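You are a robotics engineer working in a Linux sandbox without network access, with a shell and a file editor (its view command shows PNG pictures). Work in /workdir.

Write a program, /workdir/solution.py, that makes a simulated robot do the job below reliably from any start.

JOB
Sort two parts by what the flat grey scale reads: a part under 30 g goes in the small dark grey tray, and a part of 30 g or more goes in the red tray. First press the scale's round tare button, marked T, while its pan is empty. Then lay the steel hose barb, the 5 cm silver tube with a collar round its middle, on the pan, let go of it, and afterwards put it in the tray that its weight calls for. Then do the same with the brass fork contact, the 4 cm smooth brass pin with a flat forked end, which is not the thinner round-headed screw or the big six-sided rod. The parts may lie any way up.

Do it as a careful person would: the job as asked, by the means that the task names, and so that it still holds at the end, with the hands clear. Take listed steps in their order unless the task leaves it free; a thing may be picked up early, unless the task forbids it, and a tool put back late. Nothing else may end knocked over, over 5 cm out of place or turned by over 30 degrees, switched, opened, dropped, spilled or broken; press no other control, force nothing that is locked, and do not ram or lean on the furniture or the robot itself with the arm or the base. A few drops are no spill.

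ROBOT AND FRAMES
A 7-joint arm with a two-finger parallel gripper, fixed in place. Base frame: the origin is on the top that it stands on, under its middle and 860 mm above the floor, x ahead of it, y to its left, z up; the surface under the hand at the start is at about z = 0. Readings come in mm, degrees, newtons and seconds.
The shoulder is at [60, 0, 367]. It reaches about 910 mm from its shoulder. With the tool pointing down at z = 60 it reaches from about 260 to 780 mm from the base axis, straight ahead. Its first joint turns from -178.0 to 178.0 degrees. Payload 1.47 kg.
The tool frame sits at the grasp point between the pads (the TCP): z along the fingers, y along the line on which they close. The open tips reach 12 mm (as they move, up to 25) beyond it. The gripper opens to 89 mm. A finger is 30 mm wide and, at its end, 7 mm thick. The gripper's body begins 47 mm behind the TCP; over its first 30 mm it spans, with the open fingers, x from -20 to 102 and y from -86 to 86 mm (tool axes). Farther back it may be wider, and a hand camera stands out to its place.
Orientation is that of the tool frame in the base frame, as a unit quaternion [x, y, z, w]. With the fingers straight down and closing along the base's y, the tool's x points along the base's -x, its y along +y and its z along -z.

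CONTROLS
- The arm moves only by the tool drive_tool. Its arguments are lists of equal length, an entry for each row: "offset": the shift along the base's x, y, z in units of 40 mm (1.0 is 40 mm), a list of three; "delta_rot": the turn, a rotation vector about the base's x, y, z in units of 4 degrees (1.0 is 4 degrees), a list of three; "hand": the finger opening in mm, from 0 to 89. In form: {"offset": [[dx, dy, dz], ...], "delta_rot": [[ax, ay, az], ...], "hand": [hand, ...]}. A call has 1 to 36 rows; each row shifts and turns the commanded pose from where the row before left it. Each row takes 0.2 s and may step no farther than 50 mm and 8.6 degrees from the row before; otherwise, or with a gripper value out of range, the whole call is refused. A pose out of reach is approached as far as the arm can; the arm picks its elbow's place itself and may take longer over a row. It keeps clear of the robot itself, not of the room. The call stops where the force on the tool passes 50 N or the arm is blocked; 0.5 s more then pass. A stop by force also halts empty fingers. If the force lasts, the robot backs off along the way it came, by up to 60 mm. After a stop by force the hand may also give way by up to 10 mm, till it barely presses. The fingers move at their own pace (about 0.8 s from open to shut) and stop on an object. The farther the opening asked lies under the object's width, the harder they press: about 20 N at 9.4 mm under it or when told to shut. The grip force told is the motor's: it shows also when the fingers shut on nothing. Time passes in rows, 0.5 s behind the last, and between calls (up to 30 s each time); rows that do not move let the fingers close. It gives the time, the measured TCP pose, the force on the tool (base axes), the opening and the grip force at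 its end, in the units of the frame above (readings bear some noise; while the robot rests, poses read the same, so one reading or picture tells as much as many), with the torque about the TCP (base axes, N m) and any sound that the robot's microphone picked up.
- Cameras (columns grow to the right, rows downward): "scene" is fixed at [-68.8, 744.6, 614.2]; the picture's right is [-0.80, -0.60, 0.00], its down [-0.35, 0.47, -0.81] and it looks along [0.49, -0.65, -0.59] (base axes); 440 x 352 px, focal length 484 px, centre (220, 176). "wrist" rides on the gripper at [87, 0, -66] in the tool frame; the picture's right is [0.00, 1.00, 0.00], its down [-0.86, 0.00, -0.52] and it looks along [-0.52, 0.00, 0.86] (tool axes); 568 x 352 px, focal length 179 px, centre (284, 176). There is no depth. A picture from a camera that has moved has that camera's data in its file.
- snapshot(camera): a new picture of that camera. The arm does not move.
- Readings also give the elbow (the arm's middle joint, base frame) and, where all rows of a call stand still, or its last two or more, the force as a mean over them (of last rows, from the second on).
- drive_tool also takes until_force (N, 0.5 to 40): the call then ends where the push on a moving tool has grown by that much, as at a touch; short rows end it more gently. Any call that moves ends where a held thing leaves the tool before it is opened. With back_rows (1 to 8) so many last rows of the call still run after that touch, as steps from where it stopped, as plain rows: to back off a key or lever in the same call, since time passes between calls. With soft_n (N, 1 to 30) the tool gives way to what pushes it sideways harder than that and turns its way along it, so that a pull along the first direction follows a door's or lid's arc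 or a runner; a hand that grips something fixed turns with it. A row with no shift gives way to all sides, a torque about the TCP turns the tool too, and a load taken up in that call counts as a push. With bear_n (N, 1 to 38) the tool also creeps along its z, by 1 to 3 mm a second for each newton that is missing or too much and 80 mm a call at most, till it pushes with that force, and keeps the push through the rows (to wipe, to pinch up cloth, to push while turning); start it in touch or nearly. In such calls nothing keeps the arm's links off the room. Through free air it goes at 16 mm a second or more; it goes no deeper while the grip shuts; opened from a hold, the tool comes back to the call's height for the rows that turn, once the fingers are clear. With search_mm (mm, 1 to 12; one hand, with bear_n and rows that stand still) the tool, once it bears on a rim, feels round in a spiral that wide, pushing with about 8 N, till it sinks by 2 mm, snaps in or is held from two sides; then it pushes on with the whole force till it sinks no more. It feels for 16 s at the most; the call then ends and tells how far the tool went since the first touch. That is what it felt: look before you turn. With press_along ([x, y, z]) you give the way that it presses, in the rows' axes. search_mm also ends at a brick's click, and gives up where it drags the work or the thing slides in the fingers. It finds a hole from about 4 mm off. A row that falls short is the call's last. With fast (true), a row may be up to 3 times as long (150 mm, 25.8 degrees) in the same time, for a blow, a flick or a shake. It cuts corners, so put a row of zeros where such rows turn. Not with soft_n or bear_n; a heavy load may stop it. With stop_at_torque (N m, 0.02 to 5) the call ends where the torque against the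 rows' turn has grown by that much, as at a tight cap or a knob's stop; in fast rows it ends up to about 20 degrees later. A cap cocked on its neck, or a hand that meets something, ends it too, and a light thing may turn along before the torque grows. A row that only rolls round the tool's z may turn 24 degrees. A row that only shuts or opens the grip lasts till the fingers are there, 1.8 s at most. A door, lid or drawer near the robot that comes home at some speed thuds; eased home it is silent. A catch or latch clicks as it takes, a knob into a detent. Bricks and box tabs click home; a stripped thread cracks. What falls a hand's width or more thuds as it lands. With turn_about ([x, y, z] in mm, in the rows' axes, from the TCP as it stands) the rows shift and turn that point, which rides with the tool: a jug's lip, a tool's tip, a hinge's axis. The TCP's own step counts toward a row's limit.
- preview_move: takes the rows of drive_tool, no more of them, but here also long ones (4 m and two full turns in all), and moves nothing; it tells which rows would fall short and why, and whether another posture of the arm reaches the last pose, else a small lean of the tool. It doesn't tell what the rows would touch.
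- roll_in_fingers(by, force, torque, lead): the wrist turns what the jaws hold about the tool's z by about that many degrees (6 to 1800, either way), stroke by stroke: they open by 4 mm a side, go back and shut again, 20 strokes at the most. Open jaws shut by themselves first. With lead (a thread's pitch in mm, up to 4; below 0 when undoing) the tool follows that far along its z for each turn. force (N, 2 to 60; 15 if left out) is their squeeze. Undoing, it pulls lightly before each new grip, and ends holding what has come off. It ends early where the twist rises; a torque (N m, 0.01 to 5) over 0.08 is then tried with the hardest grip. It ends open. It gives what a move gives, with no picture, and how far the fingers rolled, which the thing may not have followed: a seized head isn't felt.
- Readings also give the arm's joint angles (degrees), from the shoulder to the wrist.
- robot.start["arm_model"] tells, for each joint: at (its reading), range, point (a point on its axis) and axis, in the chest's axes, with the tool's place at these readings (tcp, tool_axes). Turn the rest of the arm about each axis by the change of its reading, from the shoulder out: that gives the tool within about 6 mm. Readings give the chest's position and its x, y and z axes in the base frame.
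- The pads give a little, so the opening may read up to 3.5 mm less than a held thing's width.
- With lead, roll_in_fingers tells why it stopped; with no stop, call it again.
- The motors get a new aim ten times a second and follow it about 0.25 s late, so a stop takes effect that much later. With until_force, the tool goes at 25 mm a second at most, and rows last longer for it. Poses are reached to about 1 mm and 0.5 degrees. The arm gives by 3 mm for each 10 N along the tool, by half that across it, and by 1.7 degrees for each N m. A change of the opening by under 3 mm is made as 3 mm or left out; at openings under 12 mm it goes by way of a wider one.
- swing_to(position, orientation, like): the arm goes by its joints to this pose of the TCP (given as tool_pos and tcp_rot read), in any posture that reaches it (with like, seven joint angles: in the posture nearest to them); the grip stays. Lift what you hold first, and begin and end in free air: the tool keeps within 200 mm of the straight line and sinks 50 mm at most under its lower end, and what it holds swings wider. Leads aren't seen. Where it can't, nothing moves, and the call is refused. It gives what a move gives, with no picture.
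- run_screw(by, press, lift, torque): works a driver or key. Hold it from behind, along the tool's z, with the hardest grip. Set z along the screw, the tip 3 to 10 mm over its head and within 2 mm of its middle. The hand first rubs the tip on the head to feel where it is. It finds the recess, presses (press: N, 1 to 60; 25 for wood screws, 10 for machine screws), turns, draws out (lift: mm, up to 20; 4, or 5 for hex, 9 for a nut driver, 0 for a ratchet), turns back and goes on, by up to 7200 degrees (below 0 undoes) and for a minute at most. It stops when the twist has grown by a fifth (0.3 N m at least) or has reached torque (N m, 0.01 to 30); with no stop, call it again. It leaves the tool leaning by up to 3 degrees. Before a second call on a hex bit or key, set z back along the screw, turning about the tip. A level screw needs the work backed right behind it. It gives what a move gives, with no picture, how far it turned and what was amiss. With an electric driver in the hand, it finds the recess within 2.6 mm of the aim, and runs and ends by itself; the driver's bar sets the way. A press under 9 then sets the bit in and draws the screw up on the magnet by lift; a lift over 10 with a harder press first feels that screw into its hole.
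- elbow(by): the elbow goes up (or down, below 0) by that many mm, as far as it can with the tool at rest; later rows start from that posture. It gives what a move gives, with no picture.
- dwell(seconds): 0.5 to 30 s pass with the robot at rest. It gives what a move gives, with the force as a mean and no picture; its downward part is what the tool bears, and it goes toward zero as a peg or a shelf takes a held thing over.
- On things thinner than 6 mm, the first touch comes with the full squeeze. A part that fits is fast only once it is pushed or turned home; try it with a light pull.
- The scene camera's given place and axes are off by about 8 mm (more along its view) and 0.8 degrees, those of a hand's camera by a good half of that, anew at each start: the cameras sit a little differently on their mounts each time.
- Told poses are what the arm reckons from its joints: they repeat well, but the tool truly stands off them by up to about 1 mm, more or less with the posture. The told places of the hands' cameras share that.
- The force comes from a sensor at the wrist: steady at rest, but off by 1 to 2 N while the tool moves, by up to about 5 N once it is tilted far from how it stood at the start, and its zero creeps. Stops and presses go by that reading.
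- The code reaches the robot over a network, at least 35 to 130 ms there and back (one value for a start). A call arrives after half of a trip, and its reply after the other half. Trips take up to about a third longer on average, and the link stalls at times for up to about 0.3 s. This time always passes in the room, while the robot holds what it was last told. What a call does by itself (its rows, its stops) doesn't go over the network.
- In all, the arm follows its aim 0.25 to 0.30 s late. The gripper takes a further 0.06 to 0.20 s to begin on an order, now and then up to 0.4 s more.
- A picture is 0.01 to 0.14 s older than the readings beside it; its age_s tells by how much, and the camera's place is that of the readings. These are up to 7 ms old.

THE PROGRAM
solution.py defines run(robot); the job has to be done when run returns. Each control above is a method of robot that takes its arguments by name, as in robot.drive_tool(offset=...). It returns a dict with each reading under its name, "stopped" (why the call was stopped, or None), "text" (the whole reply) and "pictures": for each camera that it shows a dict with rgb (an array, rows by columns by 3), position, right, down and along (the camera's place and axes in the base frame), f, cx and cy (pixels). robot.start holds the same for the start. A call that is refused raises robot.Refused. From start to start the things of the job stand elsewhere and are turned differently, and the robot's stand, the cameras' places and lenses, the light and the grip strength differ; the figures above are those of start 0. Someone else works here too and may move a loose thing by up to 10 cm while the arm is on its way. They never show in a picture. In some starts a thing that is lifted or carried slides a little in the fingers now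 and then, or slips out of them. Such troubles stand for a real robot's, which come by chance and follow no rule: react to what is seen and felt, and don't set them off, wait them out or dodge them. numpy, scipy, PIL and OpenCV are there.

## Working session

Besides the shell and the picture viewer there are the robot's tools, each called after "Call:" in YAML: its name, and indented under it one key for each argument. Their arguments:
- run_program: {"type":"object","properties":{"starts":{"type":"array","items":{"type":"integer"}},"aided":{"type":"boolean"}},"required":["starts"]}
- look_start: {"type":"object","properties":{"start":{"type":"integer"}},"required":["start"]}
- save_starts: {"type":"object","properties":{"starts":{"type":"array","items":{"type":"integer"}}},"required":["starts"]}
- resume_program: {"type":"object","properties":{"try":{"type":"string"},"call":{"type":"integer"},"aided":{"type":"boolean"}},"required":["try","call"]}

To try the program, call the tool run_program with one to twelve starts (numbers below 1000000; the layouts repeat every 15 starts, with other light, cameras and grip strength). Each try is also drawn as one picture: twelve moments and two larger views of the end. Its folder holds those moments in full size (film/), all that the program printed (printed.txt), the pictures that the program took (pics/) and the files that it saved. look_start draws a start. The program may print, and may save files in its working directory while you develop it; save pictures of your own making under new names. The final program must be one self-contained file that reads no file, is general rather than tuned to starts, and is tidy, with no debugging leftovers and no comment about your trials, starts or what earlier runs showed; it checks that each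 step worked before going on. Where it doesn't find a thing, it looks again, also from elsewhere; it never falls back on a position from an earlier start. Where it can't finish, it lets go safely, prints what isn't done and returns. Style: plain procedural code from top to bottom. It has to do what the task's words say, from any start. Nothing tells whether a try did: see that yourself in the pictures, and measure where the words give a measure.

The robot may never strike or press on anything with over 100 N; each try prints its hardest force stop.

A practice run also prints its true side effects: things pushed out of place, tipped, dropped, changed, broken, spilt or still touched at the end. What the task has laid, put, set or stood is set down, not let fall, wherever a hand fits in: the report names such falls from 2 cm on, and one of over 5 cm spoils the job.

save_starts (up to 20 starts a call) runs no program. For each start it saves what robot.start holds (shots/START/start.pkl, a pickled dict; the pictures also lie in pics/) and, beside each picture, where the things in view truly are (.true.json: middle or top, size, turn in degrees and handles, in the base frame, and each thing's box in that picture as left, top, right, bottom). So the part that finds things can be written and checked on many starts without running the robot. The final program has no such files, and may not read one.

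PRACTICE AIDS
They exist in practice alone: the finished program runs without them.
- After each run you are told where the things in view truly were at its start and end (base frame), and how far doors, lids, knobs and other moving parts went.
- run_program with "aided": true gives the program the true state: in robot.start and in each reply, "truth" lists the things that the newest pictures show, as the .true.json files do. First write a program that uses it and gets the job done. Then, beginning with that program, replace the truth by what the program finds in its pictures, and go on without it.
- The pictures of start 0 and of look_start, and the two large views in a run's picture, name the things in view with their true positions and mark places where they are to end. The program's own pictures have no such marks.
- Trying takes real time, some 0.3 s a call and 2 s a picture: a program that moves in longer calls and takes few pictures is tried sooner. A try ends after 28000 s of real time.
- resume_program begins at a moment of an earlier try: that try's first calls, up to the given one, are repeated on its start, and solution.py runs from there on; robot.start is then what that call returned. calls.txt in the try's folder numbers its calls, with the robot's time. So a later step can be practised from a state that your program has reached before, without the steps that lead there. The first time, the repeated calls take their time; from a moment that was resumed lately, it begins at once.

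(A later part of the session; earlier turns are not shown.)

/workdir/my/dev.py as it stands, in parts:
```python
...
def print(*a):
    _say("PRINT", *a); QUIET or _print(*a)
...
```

Call:
run_program:
  starts: [140,142,143,144,145,146,147,148,149,150,151,152]

```text
start 140: the program ran to its end; ended at 280 s after 211 calls; force stops 0; side effects: none; picture: runs/031_start140/film.png
truly, at the start (base frame, mm): parts scale tare button middle [310.0, 446.0, 19.0], slid to -0.0 (shut 0.0, open 2.0); steel hose barb middle [322.0, 251.0, 9.0], turned -135.0 degrees; parts scale pan top [423.0, 412.0, 18.0], turned -135.0 degrees; count tray top [436.0, 128.0, 4.0], turned -159.0 degrees; brass fork contact middle [587.0, 361.0, 6.0], turned -135.0 degrees; reject tray top [598.0, 204.0, 4.0], turned -103.0 degrees; power switch of the dryer middle [532.0, 97.0, 150.0], turned to 9.0 degrees (shut 9.0, open -9.0); heat dial of the dryer middle [427.0, 1.0, 155.0], turned to -90.0 degrees (shut -90.0, open 90.0); grey counting tray middle [436.0, 128.0, 9.0], turned -159.0 degrees; parts scale middle [410.0, 424.0, 9.0], turned -135.0 degrees; start key of the dryer middle [386.0, -54.0, 152.0], slid to -0.0 (shut 0.0, open 2.0); vice jaw middle [148.0, 347.0, 70.0], slid to 0.0 (shut 0.0, open 80.0); red tray for rejects middle [598.0, 204.0, 11.0], turned -103.0 degrees; drawer of the parts dryer middle [479.0, -6.0, 59.0], slid to 0.0 (shut 0.0, open 160.0); parts dryer middle [540.0, -66.0, 103.0], turned -135.0 degrees; vice screw bar middle [95.0, 400.0, 46.0], turned to 0.0 degrees (shut 0.0, open 200.0)
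truly, at the end (base frame, mm): parts scale tare button middle [310.0, 446.0, 19.0], slid to -0.0 (shut 0.0, open 2.0); steel hose barb middle [439.0, 129.0, 13.0], turned -1.0 degrees; parts scale pan top [423.0, 412.0, 18.0], turned -135.0 degrees; count tray top [436.0, 128.0, 4.0], turned -159.0 degrees; brass fork contact middle [598.0, 213.0, 10.0], turned -103.0 degrees; reject tray top [598.0, 205.0, 4.0], turned -103.0 degrees; power switch of the dryer middle [532.0, 97.0, 150.0], turned to 9.0 degrees (shut 9.0, open -9.0); parts scale middle [410.0, 424.0, 9.0], turned -135.0 degrees; heat dial of the dryer middle [427.0, 1.0, 155.0], turned to -90.0 degrees (shut -90.0, open 90.0); grey counting tray middle [436.0, 128.0, 9.0], turned -159.0 degrees; vice jaw middle [148.0, 347.0, 70.0], slid to 0.0 (shut 0.0, open 80.0); red tray for rejects middle [598.0, 205.0, 11.0], turned -103.0 degrees; threaded nickel sleeve middle [610.0, 171.0, 12.0], turned -83.0 degrees; start key of the dryer middle [386.0, -54.0, 152.0], slid to -0.0 (shut 0.0, open 2.0); drawer of the parts dryer middle [479.0, -6.0, 59.0], slid to 0.0 (shut 0.0, open 160.0); vice screw bar middle [95.0, 400.0, 46.0], turned to 0.0 degrees (shut 0.0, open 200.0)
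truly, parts that move: parts scale tare button slides from 0 (shut) to 2 (open) mm: -0 at the start, -0 to 1.4 on the way, -0 at the end; power switch of the dryer turns from 9 (shut) to -9 (open) degrees: 9 at the start, 9 to 9 on the way, 9 at the end; heat dial of the dryer turns from -90 (shut) to 90 (open) degrees: -90 at the start, -90 to -90 on the way, -90 at the end; start key of the dryer slides from 0 (shut) to 2 (open) mm: -0 at the start, -0 to -0 on the way, -0 at the end; vice jaw slides from 0 (shut) to 80 (open) mm: 0 at the start, 0 to 0 on the way, 0 at the end; drawer of the parts dryer slides from 0 (shut) to 160 (open) mm: 0 at the start, 0 to 0 on the way, 0 at the end; vice screw bar turns from 0 (shut) to 200 (open) degrees: 0 at the start, 0 to 0 on the way, 0 at the end; ram of the tester slides from 0 (shut) to 76 (open) mm: -0 at the start, -0 to -0 on the way, -0 at the end
The hose barb weighs 25 g.
Trying again: the hose barb slipped out of the fingers.
The hose barb lies in the grey tray.
The fork contact weighs 36 g.
Trying again: the fork contact slipped out of the fingers.
Trying again: the red tray doesn't show where it was.
The fork contact lies in the red tray.
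time 279.9 pictures 46

start 142: the program ran to its end; ended at 222 s after 168 calls; force stops 0; side effects: none; picture: runs/031_start142/film.png
truly, at the start (base frame, mm): parts scale tare button middle [275.0, 411.0, 19.0], slid to -0.0 (shut 0.0, open 2.0); steel hose barb middle [286.0, 215.0, 9.0], turned -135.0 degrees; parts scale pan top [387.0, 376.0, 18.0], turned -135.0 degrees; count tray top [334.0, 138.0, 4.0], turned 92.0 degrees; brass fork contact middle [552.0, 325.0, 6.0], turned -135.0 degrees; reject tray top [495.0, 191.0, 4.0], turned -176.0 degrees; parts scale middle [375.0, 389.0, 9.0], turned -135.0 degrees; power switch of the dryer middle [497.0, 62.0, 150.0], turned to 9.0 degrees (shut 9.0, open -9.0); threaded nickel sleeve middle [466.0, 169.0, 12.0], turned -156.0 degrees; red tray for rejects middle [495.0, 191.0, 11.0], turned -176.0 degrees; grey counting tray middle [334.0, 138.0, 9.0], turned 92.0 degrees; zero key of the tester middle [735.0, 193.0, 217.0], slid to -0.0 (shut 0.0, open 2.0); heat dial of the dryer middle [392.0, -34.0, 155.0], turned to -90.0 degrees (shut -90.0, open 90.0); vice jaw middle [113.0, 311.0, 70.0], slid to 0.0 (shut 0.0, open 80.0); pen middle [648.0, 306.0, 5.0], turned -131.0 degrees; ram of the tester middle [774.0, 159.0, 238.0], slid to -0.0 (shut 0.0, open 76.0)
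truly, at the end (base frame, mm): parts scale tare button middle [275.0, 411.0, 19.0], slid to -0.0 (shut 0.0, open 2.0); steel hose barb middle [337.0, 133.0, 13.0], turned -89.0 degrees; parts scale pan top [387.0, 376.0, 18.0], turned -135.0 degrees; count tray top [335.0, 138.0, 4.0], turned 92.0 degrees; brass fork contact middle [504.0, 193.0, 10.0], turned -176.0 degrees; reject tray top [495.0, 191.0, 4.0], turned -176.0 degrees; parts scale middle [375.0, 389.0, 9.0], turned -135.0 degrees; power switch of the dryer middle [497.0, 62.0, 150.0], turned to 9.0 degrees (shut 9.0, open -9.0); threaded nickel sleeve middle [467.0, 169.0, 12.0], turned -156.0 degrees; red tray for rejects middle [495.0, 191.0, 11.0], turned -176.0 degrees; grey counting tray middle [335.0, 138.0, 9.0], turned 92.0 degrees; vice jaw middle [113.0, 311.0, 70.0], slid to 0.0 (shut 0.0, open 80.0); heat dial of the dryer middle [392.0, -34.0, 155.0], turned to -90.0 degrees (shut -90.0, open 90.0); pen middle [648.0, 306.0, 5.0], turned -131.0 degrees; ram of the tester middle [774.0, 159.0, 238.0], slid to -0.0 (shut 0.0, open 76.0); vice screw bar middle [60.0, 364.0, 46.0], turned to 0.0 degrees (shut 0.0, open 200.0)
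truly, parts that move: parts scale tare button slides from 0 (shut) to 2 (open) mm: -0 at the start, -0 to 1.4 on the way, -0 at the end; power switch of the dryer turns from 9 (shut) to -9 (open) degrees: 9 at the start, 9 to 9 on the way, 9 at the end; zero key of the tester slides from 0 (shut) to 2 (open) mm: -0 at the start, -0 to -0 on the way, -0 at the end; heat dial of the dryer turns from -90 (shut) to 90 (open) degrees: -90 at the start, -90 to -90 on the way, -90 at the end; vice jaw slides from 0 (shut) to 80 (open) mm: 0 at the start, 0 to 0 on the way, 0 at the end; ram of the tester slides from 0 (shut) to 76 (open) mm: -0 at the start, -0 to -0 on the way, -0 at the end; start key of the dryer slides from 0 (shut) to 2 (open) mm: -0 at the start, -0 to -0 on the way, -0 at the end; lever of the compression tester turns from 0 (shut) to 110 (open) degrees: -0 at the start, -0 to -0 on the way, -0 at the end
The hose barb weighs 25 g.
The hose barb lies in the grey tray.
The fork contact weighs 36 g.
The fork contact lies in the red tray.
time 221.9 pictures 38

start 143: the program ran to its end; ended at 237 s after 165 calls; force stops 0; side effects: none; picture: runs/031_start143/film.png
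truly, at the start (base frame, mm): parts scale tare button middle [346.0, 482.0, 19.0], slid to -0.0 (shut 0.0, open 2.0); steel hose barb middle [357.0, 286.0, 9.0], turned -135.0 degrees; parts scale pan top [458.0, 447.0, 18.0], turned -135.0 degrees; count tray top [454.0, 161.0, 4.0], turned 66.0 degrees; brass fork contact middle [622.0, 396.0, 6.0], turned -135.0 degrees; reject tray top [618.0, 229.0, 4.0], turned 148.0 degrees; vice jaw middle [183.0, 382.0, 70.0], slid to 0.0 (shut 0.0, open 80.0); vice screw bar middle [131.0, 435.0, 46.0], turned to 0.0 degrees (shut 0.0, open 200.0); parts scale middle [445.0, 460.0, 9.0], turned -135.0 degrees; grey counting tray middle [454.0, 161.0, 9.0], turned 66.0 degrees; heat dial of the dryer middle [462.0, 37.0, 155.0], turned to -90.0 degrees (shut -90.0, open 90.0)
truly, at the end (base frame, mm): parts scale tare button middle [346.0, 482.0, 19.0], slid to -0.0 (shut 0.0, open 2.0); steel hose barb middle [459.0, 164.0, 13.0], turned -56.0 degrees; parts scale pan top [458.0, 447.0, 18.0], turned -135.0 degrees; count tray top [454.0, 161.0, 4.0], turned 66.0 degrees; brass fork contact middle [631.0, 221.0, 10.0], turned -101.0 degrees; reject tray top [618.0, 229.0, 4.0], turned 148.0 degrees; power switch of the dryer middle [567.0, 133.0, 150.0], turned to 9.0 degrees (shut 9.0, open -9.0); heat dial of the dryer middle [462.0, 37.0, 155.0], turned to -90.0 degrees (shut -90.0, open 90.0); grey counting tray middle [454.0, 161.0, 9.0], turned 66.0 degrees; vice jaw middle [183.0, 382.0, 70.0], slid to 0.0 (shut 0.0, open 80.0); parts scale middle [445.0, 460.0, 9.0], turned -135.0 degrees; threaded nickel sleeve middle [582.0, 228.0, 12.0], turned 168.0 degrees; start key of the dryer middle [422.0, -19.0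, 152.0], slid to -0.0 (shut 0.0, open 2.0); red tray for rejects middle [618.0, 229.0, 11.0], turned 148.0 degrees; drawer of the parts dryer middle [515.0, 30.0, 59.0], slid to 0.0 (shut 0.0, open 160.0); vice screw bar middle [131.0, 435.0, 46.0], turned to 0.0 degrees (shut 0.0, open 200.0)
truly, parts that move: parts scale tare button slides from 0 (shut) to 2 (open) mm: -0 at the start, -0 to 1.5 on the way, -0 at the end; vice jaw slides from 0 (shut) to 80 (open) mm: 0 at the start, 0 to 0 on the way, 0 at the end; vice screw bar turns from 0 (shut) to 200 (open) degrees: 0 at the start, 0 to 0 on the way, 0 at the end; heat dial of the dryer turns from -90 (shut) to 90 (open) degrees: -90 at the start, -90 to -90 on the way, -90 at the end; power switch of the dryer turns from 9 (shut) to -9 (open) degrees: 9 at the start, 9 to 9 on the way, 9 at the end; start key of the dryer slides from 0 (shut) to 2 (open) mm: -0 at the start, -0 to -0 on the way, -0 at the end; drawer of the parts dryer slides from 0 (shut) to 160 (open) mm: 0 at the start, 0 to 0 on the way, 0 at the end; zero key of the tester slides from 0 (shut) to 2 (open) mm: -0 at the start, -0 to -0 on the way, -0 at the end
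The hose barb weighs 25 g.
The hose barb lies in the grey tray.
The fork contact weighs 36 g.
The fork contact lies in the red tray.
time 237.1 pictures 36

start 144: the program ran to its end; ended at 241 s after 163 calls; force stops 0; side effects: none; picture: runs/031_start144/film.png
truly, at the start (base frame, mm): parts scale tare button middle [275.0, 411.0, 19.0], slid to -0.0 (shut 0.0, open 2.0); steel hose barb middle [286.0, 215.0, 9.0], turned -135.0 degrees; parts scale pan top [387.0, 376.0, 18.0], turned -135.0 degrees; count tray top [329.0, 40.0, 4.0], turned 42.0 degrees; brass fork contact middle [551.0, 325.0, 6.0], turned -135.0 degrees; reject tray top [523.0, 180.0, 4.0], turned 33.0 degrees; power switch of the dryer middle [497.0, 62.0, 150.0], turned to 9.0 degrees (shut 9.0, open -9.0); heat dial of the dryer middle [392.0, -34.0, 155.0], turned to -90.0 degrees (shut -90.0, open 90.0); start key of the dryer middle [351.0, -89.0, 152.0], slid to -0.0 (shut 0.0, open 2.0); drawer of the parts dryer middle [444.0, -41.0, 59.0], slid to 0.0 (shut 0.0, open 160.0); parts dryer middle [505.0, -102.0, 103.0], turned -135.0 degrees; zero key of the tester middle [735.0, 193.0, 217.0], slid to -0.0 (shut 0.0, open 2.0); red tray for rejects middle [523.0, 180.0, 11.0], turned 33.0 degrees; threaded nickel sleeve middle [538.0, 213.0, 12.0], turned 53.0 degrees; grey counting tray middle [329.0, 40.0, 9.0], turned 42.0 degrees; ram of the tester middle [774.0, 159.0, 238.0], slid to -0.0 (shut 0.0, open 76.0)
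truly, at the end (base frame, mm): parts scale tare button middle [275.0, 411.0, 19.0], slid to -0.0 (shut 0.0, open 2.0); steel hose barb middle [329.0, 40.0, 13.0], turned -47.0 degrees; parts scale pan top [387.0, 376.0, 18.0], turned -135.0 degrees; count tray top [329.0, 40.0, 4.0], turned 42.0 degrees; brass fork contact middle [515.0, 174.0, 10.0], turned -147.0 degrees; reject tray top [523.0, 180.0, 4.0], turned 33.0 degrees; power switch of the dryer middle [497.0, 62.0, 150.0], turned to 9.0 degrees (shut 9.0, open -9.0); parts scale middle [375.0, 389.0, 9.0], turned -135.0 degrees; threaded nickel sleeve middle [538.0, 213.0, 12.0], turned 53.0 degrees; red tray for rejects middle [523.0, 180.0, 11.0], turned 33.0 degrees; heat dial of the dryer middle [392.0, -34.0, 155.0], turned to -90.0 degrees (shut -90.0, open 90.0); vice jaw middle [113.0, 311.0, 70.0], slid to 0.0 (shut 0.0, open 80.0); pen middle [648.0, 306.0, 5.0], turned -131.0 degrees; grey counting tray middle [329.0, 40.0, 9.0], turned 42.0 degrees; ram of the tester middle [774.0, 159.0, 238.0], slid to -0.0 (shut 0.0, open 76.0); start key of the dryer middle [351.0, -89.0, 152.0], slid to -0.0 (shut 0.0, open 2.0)
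truly, parts that move: parts scale tare button slides from 0 (shut) to 2 (open) mm: -0 at the start, -0 to 1.4 on the way, -0 at the end; power switch of the dryer turns from 9 (shut) to -9 (open) degrees: 9 at the start, 9 to 9 on the way, 9 at the end; heat dial of the dryer turns from -90 (shut) to 90 (open) degrees: -90 at the start, -90 to -90 on the way, -90 at the end; start key of the dryer slides from 0 (shut) to 2 (open) mm: -0 at the start, -0 to -0 on the way, -0 at the end; drawer of the parts dryer slides from 0 (shut) to 160 (open) mm: 0 at the start, 0 to 0 on the way, 0 at the end; zero key of the tester slides from 0 (shut) to 2 (open) mm: -0 at the start, -0 to -0 on the way, -0 at the end; ram of the tester slides from 0 (shut) to 76 (open) mm: -0 at the start, -0 to -0 on the way, -0 at the end; lever of the compression tester turns from 0 (shut) to 110 (open) degrees: -0 at the start, -0 to -0 on the way, -0 at the end
The hose barb weighs 25 g.
The hose barb lies in the grey tray.
The fork contact weighs 36 g.
The fork contact lies in the red tray.
time 240.6 pictures 36

start 145: the program ran to its end; ended at 266 s after 198 calls; force stops 0; side effects: none; picture: runs/031_start145/film.png
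truly, at the start (base frame, mm): parts scale tare button middle [275.0, 411.0, 19.0], slid to -0.0 (shut 0.0, open 2.0); steel hose barb middle [286.0, 215.0, 9.0], turned -135.0 degrees; parts scale pan top [387.0, 376.0, 18.0], turned -135.0 degrees; count tray top [348.0, 164.0, 4.0], turned -21.0 degrees; brass fork contact middle [552.0, 325.0, 6.0], turned -135.0 degrees; reject tray top [556.0, 168.0, 4.0], turned 104.0 degrees; power switch of the dryer middle [497.0, 62.0, 150.0], turned to 9.0 degrees (shut 9.0, open -9.0); heat dial of the dryer middle [392.0, -34.0, 155.0], turned to -90.0 degrees (shut -90.0, open 90.0); parts dryer middle [505.0, -102.0, 103.0], turned -135.0 degrees; drawer of the parts dryer middle [444.0, -41.0, 59.0], slid to 0.0 (shut 0.0, open 160.0); red tray for rejects middle [556.0, 168.0, 11.0], turned 104.0 degrees; threaded nickel sleeve middle [529.0, 193.0, 12.0], turned 124.0 degrees; start key of the dryer middle [351.0, -89.0, 152.0], slid to -0.0 (shut 0.0, open 2.0); ram of the tester middle [774.0, 159.0, 238.0], slid to -0.0 (shut 0.0, open 76.0); grey counting tray middle [348.0, 164.0, 9.0], turned -21.0 degrees; parts dryer plug middle [805.0, -98.0, 170.0], turned -135.0 degrees
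truly, at the end (base frame, mm): parts scale tare button middle [275.0, 411.0, 19.0], slid to -0.0 (shut 0.0, open 2.0); steel hose barb middle [349.0, 164.0, 13.0], turned 65.0 degrees; parts scale pan top [387.0, 376.0, 18.0], turned -135.0 degrees; count tray top [348.0, 164.0, 4.0], turned -21.0 degrees; brass fork contact middle [558.0, 156.0, 10.0], turned -133.0 degrees; reject tray top [556.0, 168.0, 4.0], turned 104.0 degrees; power switch of the dryer middle [497.0, 62.0, 150.0], turned to 9.0 degrees (shut 9.0, open -9.0); parts scale middle [375.0, 389.0, 9.0], turned -135.0 degrees; grey counting tray middle [348.0, 164.0, 9.0], turned -21.0 degrees; threaded nickel sleeve middle [529.0, 193.0, 12.0], turned 124.0 degrees; red tray for rejects middle [556.0, 168.0, 11.0], turned 104.0 degrees; heat dial of the dryer middle [392.0, -34.0, 155.0], turned to -90.0 degrees (shut -90.0, open 90.0); vice jaw middle [113.0, 311.0, 70.0], slid to 0.0 (shut 0.0, open 80.0); pen middle [648.0, 306.0, 5.0], turned -131.0 degrees; start key of the dryer middle [351.0, -89.0, 152.0], slid to -0.0 (shut 0.0, open 2.0); drawer of the parts dryer middle [444.0, -41.0, 59.0], slid to 0.0 (shut 0.0, open 160.0)
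truly, parts that move: parts scale tare button slides from 0 (shut) to 2 (open) mm: -0 at the start, -0 to 1.4 on the way, -0 at the end; power switch of the dryer turns from 9 (shut) to -9 (open) degrees: 9 at the start, 9 to 9 on the way, 9 at the end; heat dial of the dryer turns from -90 (shut) to 90 (open) degrees: -90 at the start, -90 to -90 on the way, -90 at the end; drawer of the parts dryer slides from 0 (shut) to 160 (open) mm: 0 at the start, 0 to 0 on the way, 0 at the end; start key of the dryer slides from 0 (shut) to 2 (open) mm: -0 at the start, -0 to -0 on the way, -0 at the end; ram of the tester slides from 0 (shut) to 76 (open) mm: -0 at the start, -0 to -0 on the way, -0 at the end; zero key of the tester slides from 0 (shut) to 2 (open) mm: -0 at the start, -0 to -0 on the way, -0 at the end; lever of the compression tester turns from 0 (shut) to 110 (open) degrees: -0 at the start, -0 to -0 on the way, -0 at the end
Trying again: the fingers did not close on the hose barb.
The hose barb weighs 25 g.
Trying again: the grey tray doesn't show where it was.
The hose barb lies in the grey tray.
The fork contact weighs 36 g.
The fork contact lies in the red tray.
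time 265.6 pictures 44

start 146: the program ran to its end; ended at 226 s after 169 calls; force stops 0; side effects: none; picture: runs/031_start146/film.png
truly, at the start (base frame, mm): parts scale tare button middle [310.0, 446.0, 19.0], slid to -0.0 (shut 0.0, open 2.0); steel hose barb middle [322.0, 251.0, 9.0], turned -135.0 degrees; parts scale pan top [423.0, 412.0, 18.0], turned -135.0 degrees; count tray top [468.0, 214.0, 4.0], turned -45.0 degrees; brass fork contact middle [587.0, 361.0, 6.0], turned -135.0 degrees; reject tray top [610.0, 183.0, 4.0], turned -136.0 degrees; power switch of the dryer middle [532.0, 97.0, 150.0], turned to 9.0 degrees (shut 9.0, open -9.0); heat dial of the dryer middle [427.0, 1.0, 155.0], turned to -90.0 degrees (shut -90.0, open 90.0); parts dryer middle [540.0, -66.0, 103.0], turned -135.0 degrees; drawer of the parts dryer middle [479.0, -6.0, 59.0], slid to 0.0 (shut 0.0, open 160.0); start key of the dryer middle [386.0, -54.0, 152.0], slid to -0.0 (shut 0.0, open 2.0); threaded nickel sleeve middle [603.0, 148.0, 12.0], turned -116.0 degrees; red tray for rejects middle [610.0, 183.0, 11.0], turned -136.0 degrees; grey counting tray middle [468.0, 214.0, 9.0], turned -45.0 degrees; ram of the tester middle [810.0, 194.0, 238.0], slid to -0.0 (shut 0.0, open 76.0); parts dryer plug middle [840.0, -62.0, 170.0], turned -135.0 degrees
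truly, at the end (base frame, mm): parts scale tare button middle [310.0, 446.0, 19.0], slid to -0.0 (shut 0.0, open 2.0); steel hose barb middle [475.0, 210.0, 13.0], turned -47.0 degrees; parts scale pan top [423.0, 412.0, 18.0], turned -135.0 degrees; count tray top [468.0, 214.0, 4.0], turned -45.0 degrees; brass fork contact middle [624.0, 192.0, 10.0], turned 128.0 degrees; reject tray top [610.0, 183.0, 4.0], turned -136.0 degrees; power switch of the dryer middle [532.0, 97.0, 150.0], turned to 9.0 degrees (shut 9.0, open -9.0); grey counting tray middle [468.0, 214.0, 9.0], turned -45.0 degrees; parts scale middle [410.0, 424.0, 9.0], turned -135.0 degrees; heat dial of the dryer middle [427.0, 1.0, 155.0], turned to -90.0 degrees (shut -90.0, open 90.0); vice jaw middle [148.0, 347.0, 70.0], slid to 0.0 (shut 0.0, open 80.0); red tray for rejects middle [610.0, 183.0, 11.0], turned -136.0 degrees; start key of the dryer middle [386.0, -54.0, 152.0], slid to -0.0 (shut 0.0, open 2.0); threaded nickel sleeve middle [602.0, 147.0, 12.0], turned -116.0 degrees; drawer of the parts dryer middle [479.0, -6.0, 59.0], slid to 0.0 (shut 0.0, open 160.0); vice screw bar middle [95.0, 400.0, 46.0], turned to 0.0 degrees (shut 0.0, open 200.0)
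truly, parts that move: parts scale tare button slides from 0 (shut) to 2 (open) mm: -0 at the start, -0 to 1.4 on the way, -0 at the end; power switch of the dryer turns from 9 (shut) to -9 (open) degrees: 9 at the start, 9 to 9 on the way, 9 at the end; heat dial of the dryer turns from -90 (shut) to 90 (open) degrees: -90 at the start, -90 to -90 on the way, -90 at the end; drawer of the parts dryer slides from 0 (shut) to 160 (open) mm: 0 at the start, 0 to 0 on the way, 0 at the end; start key of the dryer slides from 0 (shut) to 2 (open) mm: -0 at the start, -0 to -0 on the way, -0 at the end; ram of the tester slides from 0 (shut) to 76 (open) mm: -0 at the start, -0 to -0 on the way, -0 at the end; vice jaw slides from 0 (shut) to 80 (open) mm: 0 at the start, 0 to 0 on the way, 0 at the end; vice screw bar turns from 0 (shut) to 200 (open) degrees: 0 at the start, 0 to 0 on the way, 0 at the end
The hose barb weighs 25 g.
The hose barb lies in the grey tray.
The fork contact weighs 36 g.
Trying again: the red tray doesn't show where it was.
The fork contact lies in the red tray.
time 226.4 pictures 37

start 147: the program ran to its end; ended at 235 s after 169 calls; force stops 0; side effects: none; picture: runs/031_start147/film.png
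truly, at the start (base frame, mm): parts scale tare button middle [275.0, 411.0, 19.0], slid to -0.0 (shut 0.0, open 2.0); steel hose barb middle [286.0, 215.0, 9.0], turned -135.0 degrees; parts scale pan top [387.0, 376.0, 18.0], turned -135.0 degrees; count tray top [298.0, 35.0, 4.0], turned -150.0 degrees; brass fork contact middle [552.0, 325.0, 6.0], turned -135.0 degrees; reject tray top [497.0, 248.0, 4.0], turned -130.0 degrees; vice jaw middle [113.0, 311.0, 70.0], slid to 0.0 (shut 0.0, open 80.0); vice screw bar middle [60.0, 364.0, 46.0], turned to 0.0 degrees (shut 0.0, open 200.0); parts scale middle [375.0, 389.0, 9.0], turned -135.0 degrees; red tray for rejects middle [497.0, 248.0, 11.0], turned -130.0 degrees; grey counting tray middle [298.0, 35.0, 9.0], turned -150.0 degrees; power switch of the dryer middle [497.0, 62.0, 150.0], turned to 9.0 degrees (shut 9.0, open -9.0)
truly, at the end (base frame, mm): parts scale tare button middle [275.0, 411.0, 19.0], slid to -0.0 (shut 0.0, open 2.0); steel hose barb middle [290.0, 30.0, 13.0], turned -151.0 degrees; parts scale pan top [387.0, 376.0, 18.0], turned -135.0 degrees; count tray top [298.0, 35.0, 4.0], turned -150.0 degrees; brass fork contact middle [506.0, 258.0, 10.0], turned -127.0 degrees; reject tray top [497.0, 248.0, 4.0], turned -129.0 degrees; parts scale middle [375.0, 389.0, 9.0], turned -135.0 degrees; power switch of the dryer middle [497.0, 62.0, 150.0], turned to 9.0 degrees (shut 9.0, open -9.0); red tray for rejects middle [497.0, 248.0, 11.0], turned -129.0 degrees; threaded nickel sleeve middle [493.0, 212.0, 12.0], turned -109.0 degrees; vice jaw middle [113.0, 311.0, 70.0], slid to 0.0 (shut 0.0, open 80.0); heat dial of the dryer middle [392.0, -34.0, 155.0], turned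 to -90.0 degrees (shut -90.0, open 90.0); pen middle [648.0, 306.0, 5.0], turned -131.0 degrees; vice screw bar middle [60.0, 364.0, 46.0], turned to 0.0 degrees (shut 0.0, open 200.0); grey counting tray middle [298.0, 35.0, 9.0], turned -150.0 degrees; batch card middle [694.0, 253.0, 0.0], turned -131.0 degrees
truly, parts that move: parts scale tare button slides from 0 (shut) to 2 (open) mm: -0 at the start, -0 to 1.4 on the way, -0 at the end; vice jaw slides from 0 (shut) to 80 (open) mm: 0 at the start, 0 to 0 on the way, 0 at the end; vice screw bar turns from 0 (shut) to 200 (open) degrees: 0 at the start, 0 to 0 on the way, 0 at the end; power switch of the dryer turns from 9 (shut) to -9 (open) degrees: 9 at the start, 9 to 9 on the way, 9 at the end; heat dial of the dryer turns from -90 (shut) to 90 (open) degrees: -90 at the start, -90 to -90 on the way, -90 at the end; start key of the dryer slides from 0 (shut) to 2 (open) mm: -0 at the start, -0 to -0 on the way, -0 at the end; ram of the tester slides from 0 (shut) to 76 (open) mm: -0 at the start, -0 to -0 on the way, -0 at the end; zero key of the tester slides from 0 (shut) to 2 (open) mm: -0 at the start, -0 to -0 on the way, -0 at the end
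The hose barb weighs 25 g.
The hose barb lies in the grey tray.
The fork contact weighs 36 g.
The fork contact lies in the red tray.
time 234.7 pictures 38

start 148: the program ran to its end; ended at 259 s after 181 calls; force stops 0; side effects: none; picture: runs/031_start148/film.png
truly, at the start (base frame, mm): parts scale tare button middle [310.0, 446.0, 19.0], slid to -0.0 (shut 0.0, open 2.0); steel hose barb middle [322.0, 251.0, 9.0], turned -135.0 degrees; parts scale pan top [423.0, 412.0, 18.0], turned -135.0 degrees; count tray top [391.0, 145.0, 4.0], turned -89.0 degrees; brass fork contact middle [587.0, 361.0, 6.0], turned -135.0 degrees; reject tray top [503.0, 230.0, 4.0], turned 119.0 degrees; vice jaw middle [148.0, 347.0, 70.0], slid to 0.0 (shut 0.0, open 80.0); parts scale middle [410.0, 424.0, 9.0], turned -135.0 degrees; vice screw bar middle [95.0, 400.0, 46.0], turned to 0.0 degrees (shut 0.0, open 200.0); threaded nickel sleeve middle [471.0, 246.0, 12.0], turned 139.0 degrees; red tray for rejects middle [503.0, 230.0, 11.0], turned 119.0 degrees; grey counting tray middle [391.0, 145.0, 9.0], turned -89.0 degrees; power switch of the dryer middle [532.0, 97.0, 150.0], turned to 9.0 degrees (shut 9.0, open -9.0); heat dial of the dryer middle [427.0, 1.0, 155.0], turned to -90.0 degrees (shut -90.0, open 90.0); pen middle [684.0, 342.0, 5.0], turned -131.0 degrees
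truly, at the end (base frame, mm): parts scale tare button middle [310.0, 446.0, 19.0], slid to -0.0 (shut 0.0, open 2.0); steel hose barb middle [389.0, 142.0, 13.0], turned 158.0 degrees; parts scale pan top [423.0, 412.0, 18.0], turned -135.0 degrees; count tray top [391.0, 145.0, 4.0], turned -89.0 degrees; brass fork contact middle [509.0, 219.0, 10.0], turned -61.0 degrees; reject tray top [503.0, 230.0, 4.0], turned 119.0 degrees; power switch of the dryer middle [532.0, 97.0, 150.0], turned to 9.0 degrees (shut 9.0, open -9.0); threaded nickel sleeve middle [471.0, 246.0, 12.0], turned 139.0 degrees; parts scale middle [410.0, 424.0, 9.0], turned -135.0 degrees; red tray for rejects middle [503.0, 230.0, 11.0], turned 119.0 degrees; vice jaw middle [148.0, 347.0, 70.0], slid to 0.0 (shut 0.0, open 80.0); grey counting tray middle [391.0, 145.0, 9.0], turned -89.0 degrees; heat dial of the dryer middle [427.0, 1.0, 155.0], turned to -90.0 degrees (shut -90.0, open 90.0); start key of the dryer middle [386.0, -54.0, 152.0], slid to -0.0 (shut 0.0, open 2.0); vice screw bar middle [95.0, 400.0, 46.0], turned to 0.0 degrees (shut 0.0, open 200.0); drawer of the parts dryer middle [479.0, -6.0, 59.0], slid to 0.0 (shut 0.0, open 160.0)
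truly, parts that move: parts scale tare button slides from 0 (shut) to 2 (open) mm: -0 at the start, -0 to 1.4 on the way, -0 at the end; vice jaw slides from 0 (shut) to 80 (open) mm: 0 at the start, 0 to 0 on the way, 0 at the end; vice screw bar turns from 0 (shut) to 200 (open) degrees: 0 at the start, 0 to 0 on the way, 0 at the end; power switch of the dryer turns from 9 (shut) to -9 (open) degrees: 9 at the start, 9 to 9 on the way, 9 at the end; heat dial of the dryer turns from -90 (shut) to 90 (open) degrees: -90 at the start, -90 to -90 on the way, -90 at the end; start key of the dryer slides from 0 (shut) to 2 (open) mm: -0 at the start, -0 to -0 on the way, -0 at the end; ram of the tester slides from 0 (shut) to 76 (open) mm: -0 at the start, -0 to -0 on the way, -0 at the end; drawer of the parts dryer slides from 0 (shut) to 160 (open) mm: 0 at the start, 0 to 0 on the way, 0 at the end
Trying again: the hose barb doesn't show where it was.
The hose barb weighs 25 g.
The hose barb lies in the grey tray.
The fork contact weighs 36 g.
The fork contact lies in the red tray.
time 258.9 pictures 41

start 149: the program ran to its end; ended at 240 s after 163 calls; force stops 0; side effects: none; picture: runs/031_start149/film.png
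truly, at the start (base frame, mm): parts scale tare button middle [310.0, 517.0, 19.0], slid to -0.0 (shut 0.0, open 2.0); steel hose barb middle [322.0, 321.0, 9.0], turned -135.0 degrees; parts scale pan top [423.0, 482.0, 18.0], turned -135.0 degrees; count tray top [434.0, 198.0, 4.0], turned 56.0 degrees; brass fork contact middle [587.0, 431.0, 6.0], turned -135.0 degrees; reject tray top [545.0, 320.0, 4.0], turned 77.0 degrees; vice jaw middle [148.0, 418.0, 70.0], slid to 0.0 (shut 0.0, open 80.0); parts scale middle [410.0, 495.0, 9.0], turned -135.0 degrees; vice screw bar middle [95.0, 470.0, 46.0], turned to 0.0 degrees (shut 0.0, open 200.0); threaded nickel sleeve middle [532.0, 354.0, 12.0], turned 97.0 degrees; power switch of the dryer middle [532.0, 168.0, 150.0], turned to 9.0 degrees (shut 9.0, open -9.0); grey counting tray middle [434.0, 198.0, 9.0], turned 56.0 degrees; red tray for rejects middle [545.0, 320.0, 11.0], turned 77.0 degrees; heat dial of the dryer middle [427.0, 72.0, 155.0], turned to -90.0 degrees (shut -90.0, open 90.0); start key of the dryer middle [386.0, 17.0, 152.0], slid to -0.0 (shut 0.0, open 2.0)
truly, at the end (base frame, mm): parts scale tare button middle [310.0, 517.0, 19.0], slid to -0.0 (shut 0.0, open 2.0); steel hose barb middle [435.0, 200.0, 13.0], turned -66.0 degrees; parts scale pan top [423.0, 482.0, 18.0], turned -135.0 degrees; count tray top [435.0, 198.0, 4.0], turned 56.0 degrees; brass fork contact middle [542.0, 312.0, 10.0], turned -161.0 degrees; reject tray top [545.0, 320.0, 4.0], turned 77.0 degrees; power switch of the dryer middle [532.0, 168.0, 150.0], turned to 9.0 degrees (shut 9.0, open -9.0); heat dial of the dryer middle [427.0, 72.0, 155.0], turned to -90.0 degrees (shut -90.0, open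 90.0); vice jaw middle [148.0, 418.0, 70.0], slid to 0.0 (shut 0.0, open 80.0); parts scale middle [410.0, 495.0, 9.0], turned -135.0 degrees; threaded nickel sleeve middle [532.0, 354.0, 12.0], turned 97.0 degrees; grey counting tray middle [435.0, 198.0, 9.0], turned 56.0 degrees; red tray for rejects middle [545.0, 320.0, 11.0], turned 77.0 degrees; start key of the dryer middle [386.0, 17.0, 152.0], slid to -0.0 (shut 0.0, open 2.0); vice screw bar middle [95.0, 470.0, 46.0], turned to 0.0 degrees (shut 0.0, open 200.0); drawer of the parts dryer middle [479.0, 65.0, 59.0], slid to 0.0 (shut 0.0, open 160.0)
truly, parts that move: parts scale tare button slides from 0 (shut) to 2 (open) mm: -0 at the start, -0 to 1.4 on the way, -0 at the end; vice jaw slides from 0 (shut) to 80 (open) mm: 0 at the start, 0 to 0 on the way, 0 at the end; vice screw bar turns from 0 (shut) to 200 (open) degrees: 0 at the start, 0 to 0 on the way, 0 at the end; power switch of the dryer turns from 9 (shut) to -9 (open) degrees: 9 at the start, 9 to 9 on the way, 9 at the end; heat dial of the dryer turns from -90 (shut) to 90 (open) degrees: -90 at the start, -90 to -90 on the way, -90 at the end; start key of the dryer slides from 0 (shut) to 2 (open) mm: -0 at the start, -0 to -0 on the way, -0 at the end; drawer of the parts dryer slides from 0 (shut) to 160 (open) mm: 0 at the start, 0 to 0 on the way, 0 at the end; lever of the compression tester turns from 0 (shut) to 110 (open) degrees: -0 at the start, -0 to -0 on the way, -0 at the end
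The hose barb weighs 25 g.
The hose barb lies in the grey tray.
The fork contact weighs 36 g.
The fork contact lies in the red tray.
time 239.5 pictures 36

start 150: the program ran to its end; ended at 257 s after 178 calls; force stops 0; side effects: none; picture: runs/031_start150/film.png
truly, at the start (base frame, mm): parts scale tare button middle [310.0, 446.0, 19.0], slid to -0.0 (shut 0.0, open 2.0); steel hose barb middle [322.0, 251.0, 9.0], turned -135.0 degrees; parts scale pan top [423.0, 412.0, 18.0], turned -135.0 degrees; count tray top [384.0, 67.0, 4.0], turned -98.0 degrees; brass fork contact middle [587.0, 361.0, 6.0], turned -135.0 degrees; reject tray top [561.0, 249.0, 4.0], turned 123.0 degrees; heat dial of the dryer middle [427.0, 1.0, 155.0], turned to -90.0 degrees (shut -90.0, open 90.0); start key of the dryer middle [386.0, -54.0, 152.0], slid to -0.0 (shut 0.0, open 2.0); parts dryer middle [540.0, -66.0, 103.0], turned -135.0 degrees; power switch of the dryer middle [532.0, 97.0, 150.0], turned to 9.0 degrees (shut 9.0, open -9.0); drawer of the parts dryer middle [479.0, -6.0, 59.0], slid to 0.0 (shut 0.0, open 160.0); bottom second small parts cabinet drawer middle [688.0, -110.0, 419.0], slid to 0.0 (shut 0.0, open 125.0); grey counting tray middle [384.0, 67.0, 9.0], turned -98.0 degrees; red tray for rejects middle [561.0, 249.0, 11.0], turned 123.0 degrees; threaded nickel sleeve middle [528.0, 263.0, 12.0], turned 143.0 degrees; parts dryer cord middle [794.0, -55.0, 39.0]
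truly, at the end (base frame, mm): parts scale tare button middle [310.0, 446.0, 19.0], slid to -0.0 (shut 0.0, open 2.0); steel hose barb middle [387.0, 70.0, 13.0], turned -36.0 degrees; parts scale pan top [423.0, 412.0, 18.0], turned -135.0 degrees; count tray top [384.0, 67.0, 4.0], turned -98.0 degrees; brass fork contact middle [573.0, 241.0, 10.0], turned -142.0 degrees; reject tray top [561.0, 249.0, 4.0], turned 123.0 degrees; power switch of the dryer middle [532.0, 97.0, 150.0], turned to 9.0 degrees (shut 9.0, open -9.0); parts scale middle [410.0, 424.0, 9.0], turned -135.0 degrees; threaded nickel sleeve middle [528.0, 263.0, 12.0], turned 143.0 degrees; vice jaw middle [148.0, 347.0, 70.0], slid to 0.0 (shut 0.0, open 80.0); heat dial of the dryer middle [427.0, 1.0, 155.0], turned to -90.0 degrees (shut -90.0, open 90.0); red tray for rejects middle [561.0, 249.0, 11.0], turned 123.0 degrees; grey counting tray middle [384.0, 67.0, 9.0], turned -98.0 degrees; start key of the dryer middle [386.0, -54.0, 152.0], slid to -0.0 (shut 0.0, open 2.0); vice screw bar middle [95.0, 400.0, 46.0], turned to 0.0 degrees (shut 0.0, open 200.0); drawer of the parts dryer middle [479.0, -6.0, 59.0], slid to 0.0 (shut 0.0, open 160.0)
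truly, parts that move: parts scale tare button slides from 0 (shut) to 2 (open) mm: -0 at the start, -0 to 1.4 on the way, -0 at the end; heat dial of the dryer turns from -90 (shut) to 90 (open) degrees: -90 at the start, -90 to -90 on the way, -90 at the end; start key of the dryer slides from 0 (shut) to 2 (open) mm: -0 at the start, -0 to -0 on the way, -0 at the end; power switch of the dryer turns from 9 (shut) to -9 (open) degrees: 9 at the start, 9 to 9 on the way, 9 at the end; drawer of the parts dryer slides from 0 (shut) to 160 (open) mm: 0 at the start, 0 to 0 on the way, 0 at the end; bottom second small parts cabinet drawer slides from 0 (shut) to 125 (open) mm: 0 at the start, 0 to 0 on the way, 0 at the end; lever of the compression tester turns from 0 (shut) to 110 (open) degrees: -0 at the start, -0 to -0 on the way, -0 at the end; ram of the tester slides from 0 (shut) to 76 (open) mm: -0 at the start, -0 to -0 on the way, -0 at the end
The hose barb weighs 25 g.
The hose barb lies in the grey tray.
The fork contact weighs 36 g.
The fork contact lies in the red tray.
time 257.2 pictures 40

start 151: the program ran to its end; ended at 246 s after 166 calls; force stops 0; side effects: none; picture: runs/031_start151/film.png
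truly, at the start (base frame, mm): parts scale tare button middle [310.0, 446.0, 19.0], slid to -0.0 (shut 0.0, open 2.0); steel hose barb middle [322.0, 251.0, 9.0], turned -135.0 degrees; parts scale pan top [423.0, 412.0, 18.0], turned -135.0 degrees; count tray top [359.0, 132.0, 4.0], turned -37.0 degrees; brass fork contact middle [587.0, 361.0, 6.0], turned -135.0 degrees; reject tray top [639.0, 141.0, 4.0], turned -38.0 degrees; power switch of the dryer middle [532.0, 97.0, 150.0], turned to 9.0 degrees (shut 9.0, open -9.0); heat dial of the dryer middle [427.0, 1.0, 155.0], turned to -90.0 degrees (shut -90.0, open 90.0); zero key of the tester middle [770.0, 228.0, 217.0], slid to -0.0 (shut 0.0, open 2.0); grey counting tray middle [359.0, 132.0, 9.0], turned -37.0 degrees; parts scale middle [410.0, 424.0, 9.0], turned -135.0 degrees; start key of the dryer middle [386.0, -54.0, 152.0], slid to -0.0 (shut 0.0, open 2.0); drawer of the parts dryer middle [479.0, -6.0, 59.0], slid to 0.0 (shut 0.0, open 160.0); red tray for rejects middle [639.0, 141.0, 11.0], turned -38.0 degrees; ram of the tester middle [810.0, 194.0, 238.0], slid to -0.0 (shut 0.0, open 76.0); parts dryer middle [540.0, -66.0, 103.0], turned -135.0 degrees
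truly, at the end (base frame, mm): parts scale tare button middle [310.0, 446.0, 19.0], slid to -0.0 (shut 0.0, open 2.0); steel hose barb middle [358.0, 135.0, 13.0], turned -40.0 degrees; parts scale pan top [423.0, 412.0, 18.0], turned -135.0 degrees; count tray top [358.0, 132.0, 4.0], turned -37.0 degrees; brass fork contact middle [634.0, 134.0, 10.0], turned -140.0 degrees; reject tray top [639.0, 141.0, 4.0], turned -38.0 degrees; power switch of the dryer middle [532.0, 97.0, 150.0], turned to 9.0 degrees (shut 9.0, open -9.0); heat dial of the dryer middle [427.0, 1.0, 155.0], turned to -90.0 degrees (shut -90.0, open 90.0); parts scale middle [410.0, 424.0, 9.0], turned -135.0 degrees; grey counting tray middle [358.0, 132.0, 9.0], turned -37.0 degrees; vice jaw middle [148.0, 347.0, 70.0], slid to 0.0 (shut 0.0, open 80.0); start key of the dryer middle [386.0, -54.0, 152.0], slid to -0.0 (shut 0.0, open 2.0); zero key of the tester middle [770.0, 228.0, 217.0], slid to -0.0 (shut 0.0, open 2.0); drawer of the parts dryer middle [479.0, -6.0, 59.0], slid to 0.0 (shut 0.0, open 160.0); red tray for rejects middle [639.0, 141.0, 11.0], turned -38.0 degrees; pen middle [684.0, 342.0, 5.0], turned -131.0 degrees
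truly, parts that move: parts scale tare button slides from 0 (shut) to 2 (open) mm: -0 at the start, -0 to 1.4 on the way, -0 at the end; power switch of the dryer turns from 9 (shut) to -9 (open) degrees: 9 at the start, 9 to 9 on the way, 9 at the end; heat dial of the dryer turns from -90 (shut) to 90 (open) degrees: -90 at the start, -90 to -90 on the way, -90 at the end; zero key of the tester slides from 0 (shut) to 2 (open) mm: -0 at the start, -0 to -0 on the way, -0 at the end; start key of the dryer slides from 0 (shut) to 2 (open) mm: -0 at the start, -0 to -0 on the way, -0 at the end; drawer of the parts dryer slides from 0 (shut) to 160 (open) mm: 0 at the start, 0 to 0 on the way, 0 at the end; ram of the tester slides from 0 (shut) to 76 (open) mm: -0 at the start, -0 to -0 on the way, -0 at the end; lever of the compression tester turns from 0 (shut) to 110 (open) degrees: -0 at the start, -0 to -0 on the way, -0 at the end
The hose barb weighs 25 g.
The hose barb lies in the grey tray.
The fork contact weighs 36 g.
The fork contact lies in the red tray.
time 245.5 pictures 36

start 152: the program ran to its end; ended at 300 s after 202 calls; force stops 0; side effects: none; picture: runs/031_start152/film.png
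truly, at the start (base frame, mm): parts scale tare button middle [310.0, 446.0, 19.0], slid to -0.0 (shut 0.0, open 2.0); steel hose barb middle [322.0, 251.0, 9.0], turned -135.0 degrees; parts scale pan top [423.0, 412.0, 18.0], turned -135.0 degrees; count tray top [309.0, 91.0, 4.0], turned 133.0 degrees; brass fork contact middle [587.0, 361.0, 6.0], turned -135.0 degrees; reject tray top [501.0, 252.0, 4.0], turned -54.0 degrees; power switch of the dryer middle [532.0, 97.0, 150.0], turned to 9.0 degrees (shut 9.0, open -9.0); red tray for rejects middle [501.0, 252.0, 11.0], turned -54.0 degrees; threaded nickel sleeve middle [534.0, 240.0, 12.0], turned -34.0 degrees; parts scale middle [410.0, 424.0, 9.0], turned -135.0 degrees; heat dial of the dryer middle [427.0, 1.0, 155.0], turned to -90.0 degrees (shut -90.0, open 90.0); zero key of the tester middle [770.0, 228.0, 217.0], slid to -0.0 (shut 0.0, open 2.0); vice jaw middle [148.0, 347.0, 70.0], slid to 0.0 (shut 0.0, open 80.0); ram of the tester middle [810.0, 195.0, 238.0], slid to -0.0 (shut 0.0, open 76.0); grey counting tray middle [309.0, 91.0, 9.0], turned 133.0 degrees; pen middle [684.0, 342.0, 5.0], turned -131.0 degrees
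truly, at the end (base frame, mm): parts scale tare button middle [310.0, 446.0, 19.0], slid to -0.0 (shut 0.0, open 2.0); steel hose barb middle [313.0, 88.0, 13.0], turned 41.0 degrees; parts scale pan top [423.0, 412.0, 18.0], turned -135.0 degrees; count tray top [310.0, 91.0, 4.0], turned 133.0 degrees; brass fork contact middle [493.0, 254.0, 10.0], turned 143.0 degrees; reject tray top [500.0, 252.0, 4.0], turned -54.0 degrees; parts scale middle [410.0, 424.0, 9.0], turned -135.0 degrees; power switch of the dryer middle [532.0, 97.0, 150.0], turned to 9.0 degrees (shut 9.0, open -9.0); red tray for rejects middle [500.0, 252.0, 11.0], turned -54.0 degrees; vice jaw middle [148.0, 347.0, 70.0], slid to 0.0 (shut 0.0, open 80.0); threaded nickel sleeve middle [534.0, 240.0, 12.0], turned -34.0 degrees; heat dial of the dryer middle [427.0, 1.0, 155.0], turned to -90.0 degrees (shut -90.0, open 90.0); grey counting tray middle [310.0, 91.0, 9.0], turned 133.0 degrees; vice screw bar middle [95.0, 400.0, 46.0], turned to 0.0 degrees (shut 0.0, open 200.0); start key of the dryer middle [386.0, -54.0, 152.0], slid to -0.0 (shut 0.0, open 2.0); drawer of the parts dryer middle [479.0, -6.0, 59.0], slid to 0.0 (shut 0.0, open 160.0)
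truly, parts that move: parts scale tare button slides from 0 (shut) to 2 (open) mm: -0 at the start, -0 to 1.4 on the way, -0 at the end; power switch of the dryer turns from 9 (shut) to -9 (open) degrees: 9 at the start, 9 to 9 on the way, 9 at the end; heat dial of the dryer turns from -90 (shut) to 90 (open) degrees: -90 at the start, -90 to -90 on the way, -90 at the end; zero key of the tester slides from 0 (shut) to 2 (open) mm: -0 at the start, -0 to -0 on the way, -0 at the end; vice jaw slides from 0 (shut) to 80 (open) mm: 0 at the start, 0 to 0 on the way, 0 at the end; ram of the tester slides from 0 (shut) to 76 (open) mm: -0 at the start, -0 to -0 on the way, -0 at the end; drawer of the parts dryer slides from 0 (shut) to 160 (open) mm: 0 at the start, 0 to 0 on the way, 0 at the end; vice screw bar turns from 0 (shut) to 200 (open) degrees: 0 at the start, 0 to 0 on the way, 0 at the end
Trying again: the hose barb doesn't show where it was.
Trying again: the hose barb doesn't show where it was.
The hose barb weighs 25 g.
The hose barb lies in the grey tray.
The fork contact weighs 36 g.
Trying again: the fork contact slipped out of the fingers.
The fork contact lies in the red tray.
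time 300.4 pictures 45
```

```bash
cd /workdir; cat > my/audit.py <<'E'
import sys,re,glob,collections
for f in sorted(glob.glob('/workdir/runs/'+sys.argv[1]+'/trace.txt')):
    T=open(f).read()
    rd=re.findall(r'READ_DISPLAY \[\] (\S+)',T)
    cl=[int(x) for x in re.findall(r'clear (-?\d+)',T)]
    st=collections.Counter(re.sub(r'[\d.]+','#',s)[:46] for s in re.findall(r'STOP (.*)',T))
    odd={k[18:]:v for k,v in st.items() if 'push' not in k and 'touch' not in k and 'held thing' not in k}
    fb=collections.defaultdict(list)
    for n,s in re.findall(r"FIND_(?:BOX|PART) \['([a-z ]+)'\] (\S+)",T): fb[n[:4]].append(float(s))
    F=max(sum(float(x)**2 for x in m.split(','))**.5 for m in re.findall(r' F \[(.*?)\]',T))
    print(f.split('/')[-2][9:],'rd',','.join(r.replace('None','-') for r in rd),'clr',min(cl),'F%.0f'%F,odd or '',' '.join('%s %.2f'%(k,min(v)) for k,v in fb.items()))
E
python3 my/audit.py '031_*'; python3 my/tr3.py '031_start1[45][02]' | cut -c1-700; grep -B14 'did not close' runs/031_start145/trace.txt | cut -c1-120
```

```text
140 rd 0,0,25,25,36,36 clr 26 F2 {'the force on the tool change': 5} scal 0.69 red  0.29 grey 0.67 hose -0.01 fork -0.01
142 rd 0,0,25,25,36,36 clr 22 F2 {'the force on the tool change': 5} scal 0.68 red  0.39 grey 0.56 hose 0.02 fork -0.02
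143 rd 0,0,25,25,36,36 clr 25 F2 {'the force on the tool change': 5} scal 0.75 red  0.75 grey 0.65 hose 0.05 fork -0.01
144 rd 0,0,25,25,36,36 clr 20 F2 {'the force on the tool change': 5} scal 0.61 red  0.78 grey 0.71 hose -0.01 fork 0.01
145 rd 0,0,25,25,36,36 clr 20 F2 {'the force on the tool change': 5} scal 0.62 red  0.75 grey 0.22 hose 0.01 fork -0.00
146 rd 0,0,25,25,36,36 clr 20 F2 {'the force on the tool change': 5} scal 0.69 red  0.17 grey 0.65 hose 0.01 fork 0.01
147 rd 0,0,25,25,36,36 clr 18 F2 {'the force on the tool change': 5} scal 0.62 red  0.56 grey 0.59 hose 0.00 fork -0.02
148 rd 0,0,25,25,36,36 clr 35 F2 {'the force on the tool change': 5} scal 0.74 red  0.86 grey 0.59 hose 0.03 fork -0.02
149 rd 0,0,25,25,36,36 clr 18 F2 {'the force on the tool change': 5} scal 0.69 red  0.65 grey 0.68 hose 0.05 fork -0.01
150 rd 0,0,25,25,36,36 clr 12 F2 {'the force on the tool change': 5} scal 0.72 red  0.62 grey 0.60 hose -0.00 fork -0.02
151 rd 0,0,25,25,36,36 clr 14 F2 {'the force on the tool change': 5} scal 0.70 red  0.83 grey 0.47 hose 0.00 fork 0.01
152 rd 0,0,25,25,36,36 clr 24 F2 {'the force on the tool change': 6} scal 0.59 red  0.80 grey 0.61 hose 0.02 fork -0.02
031_start140 
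hose barb slipped out of the fingers. #24 0.80 418,350/30s #25 0.76 418,350/25s #27 0.78 418,349/26s GRIP [418 349 45 26] open 40 w 18 cost 7 sq  #28 0.78 416,349/29s #31 0.74 438,130/116g The hose barb lies in the grey tray. 
fork contact slipped out of the fingers. #39 0.48 453,377/38s #40 0.73 449,378/28s GRIP [449 378 45 28] open 34 w 12 cost 6 sq  #41 0.70 450,379/26s !the red tray doesn't show where it was. #45 0.70 597,211/78r The fork contact lies in the red tray.
031_start142 The hose barb lies in the grey tray. The fork contact lies in the red tray.
031_start150 The hose barb lies in the grey tray. The fork contact lies in the red tray.
031_start152 The hose barb lies in the grey tray. 
fork contact slipped out of the fingers. #39 0.52 434,413/57s #40 0.58 431,412/50s GRIP [431 412 45 50] open 34 w 12 cost 6 sq  #41 0.62 431,413/48s #44 0.67 492,254/56r The fork contact lies in the red tray.
  79.6 FIND_PART ['hose barb'] 0.76 [287.6 214.7] 45 bench (0.4s)
  79.6 PLAN_GRIP ['hose barb'] [288. 215.  27.  45.] open 26 w 18 cost 53 sq (0.0s)
  79.6 drive [287.6 214.7 130.   45. ]  clear 40
  83.2   at [286.8, 215.3, 130.1] yaw 45 w 26.0 F [0.1, 0.0, 0.3] E [71.0, 36.0, 662.0] J [2, -5, 43, 161, 9, 23, -8]  
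  83.2 drive [287.6 214.7  81.7  45. ]  clear 40
  84.3   at [287.8, 214.1, 81.7] yaw 45 w 26.0 F [0.0, -0.1, 0.3] E [155.0, 34.8, 647.0] J [4, 11, 33, 160, -27, 13, 18]
  85.3   at [287.8, 214.1, 82.1] yaw 45 w 26.0 F [0.2, -0.3, 0.2] E [155.0, 34.8, 647.0] J [4, 10, 33, 160, -27, 13, 18]
  85.3 picture 19
  85.3 FIND_PART ['hose barb'] 0.69 [285.6 213.7] 45 bench (0.2s)
  86.5   at [287.8, 214.1, 82.0] yaw 45 w 26.0 F [0.1, -0.1, 0.4] E [155.0, 34.8, 647.0] J [4, 10, 33, 160, -27, 13, 18]
  86.5 drive [287.6 214.7  26.7  45. ] {'until_force': 4} clear 20
  90.9   at [288.0, 214.4, 27.2] yaw 45 w 26.0 F [0.1, -0.1, 0.5] E [209.0, 78.1, 612.9] J [26, 24, 6, 154, -51, 3, 38] 
  92.1   at [287.9, 214.4, 27.1] yaw 45 w 0.0 F [0.3, 0.0, 0.4] E [209.0, 78.1, 612.9] J [26, 24, 6, 154, -51, 3, 38]  
  93.3   at [287.9, 214.4, 27.1] yaw 45 w 26.0 F [0.2, -0.1, 0.4] E [208.9, 79.1, 613.0] J [26, 24, 6, 154, -51, 3, 38] 
  93.3 PRINT Trying again: the fingers did not close on the hose barb.
```

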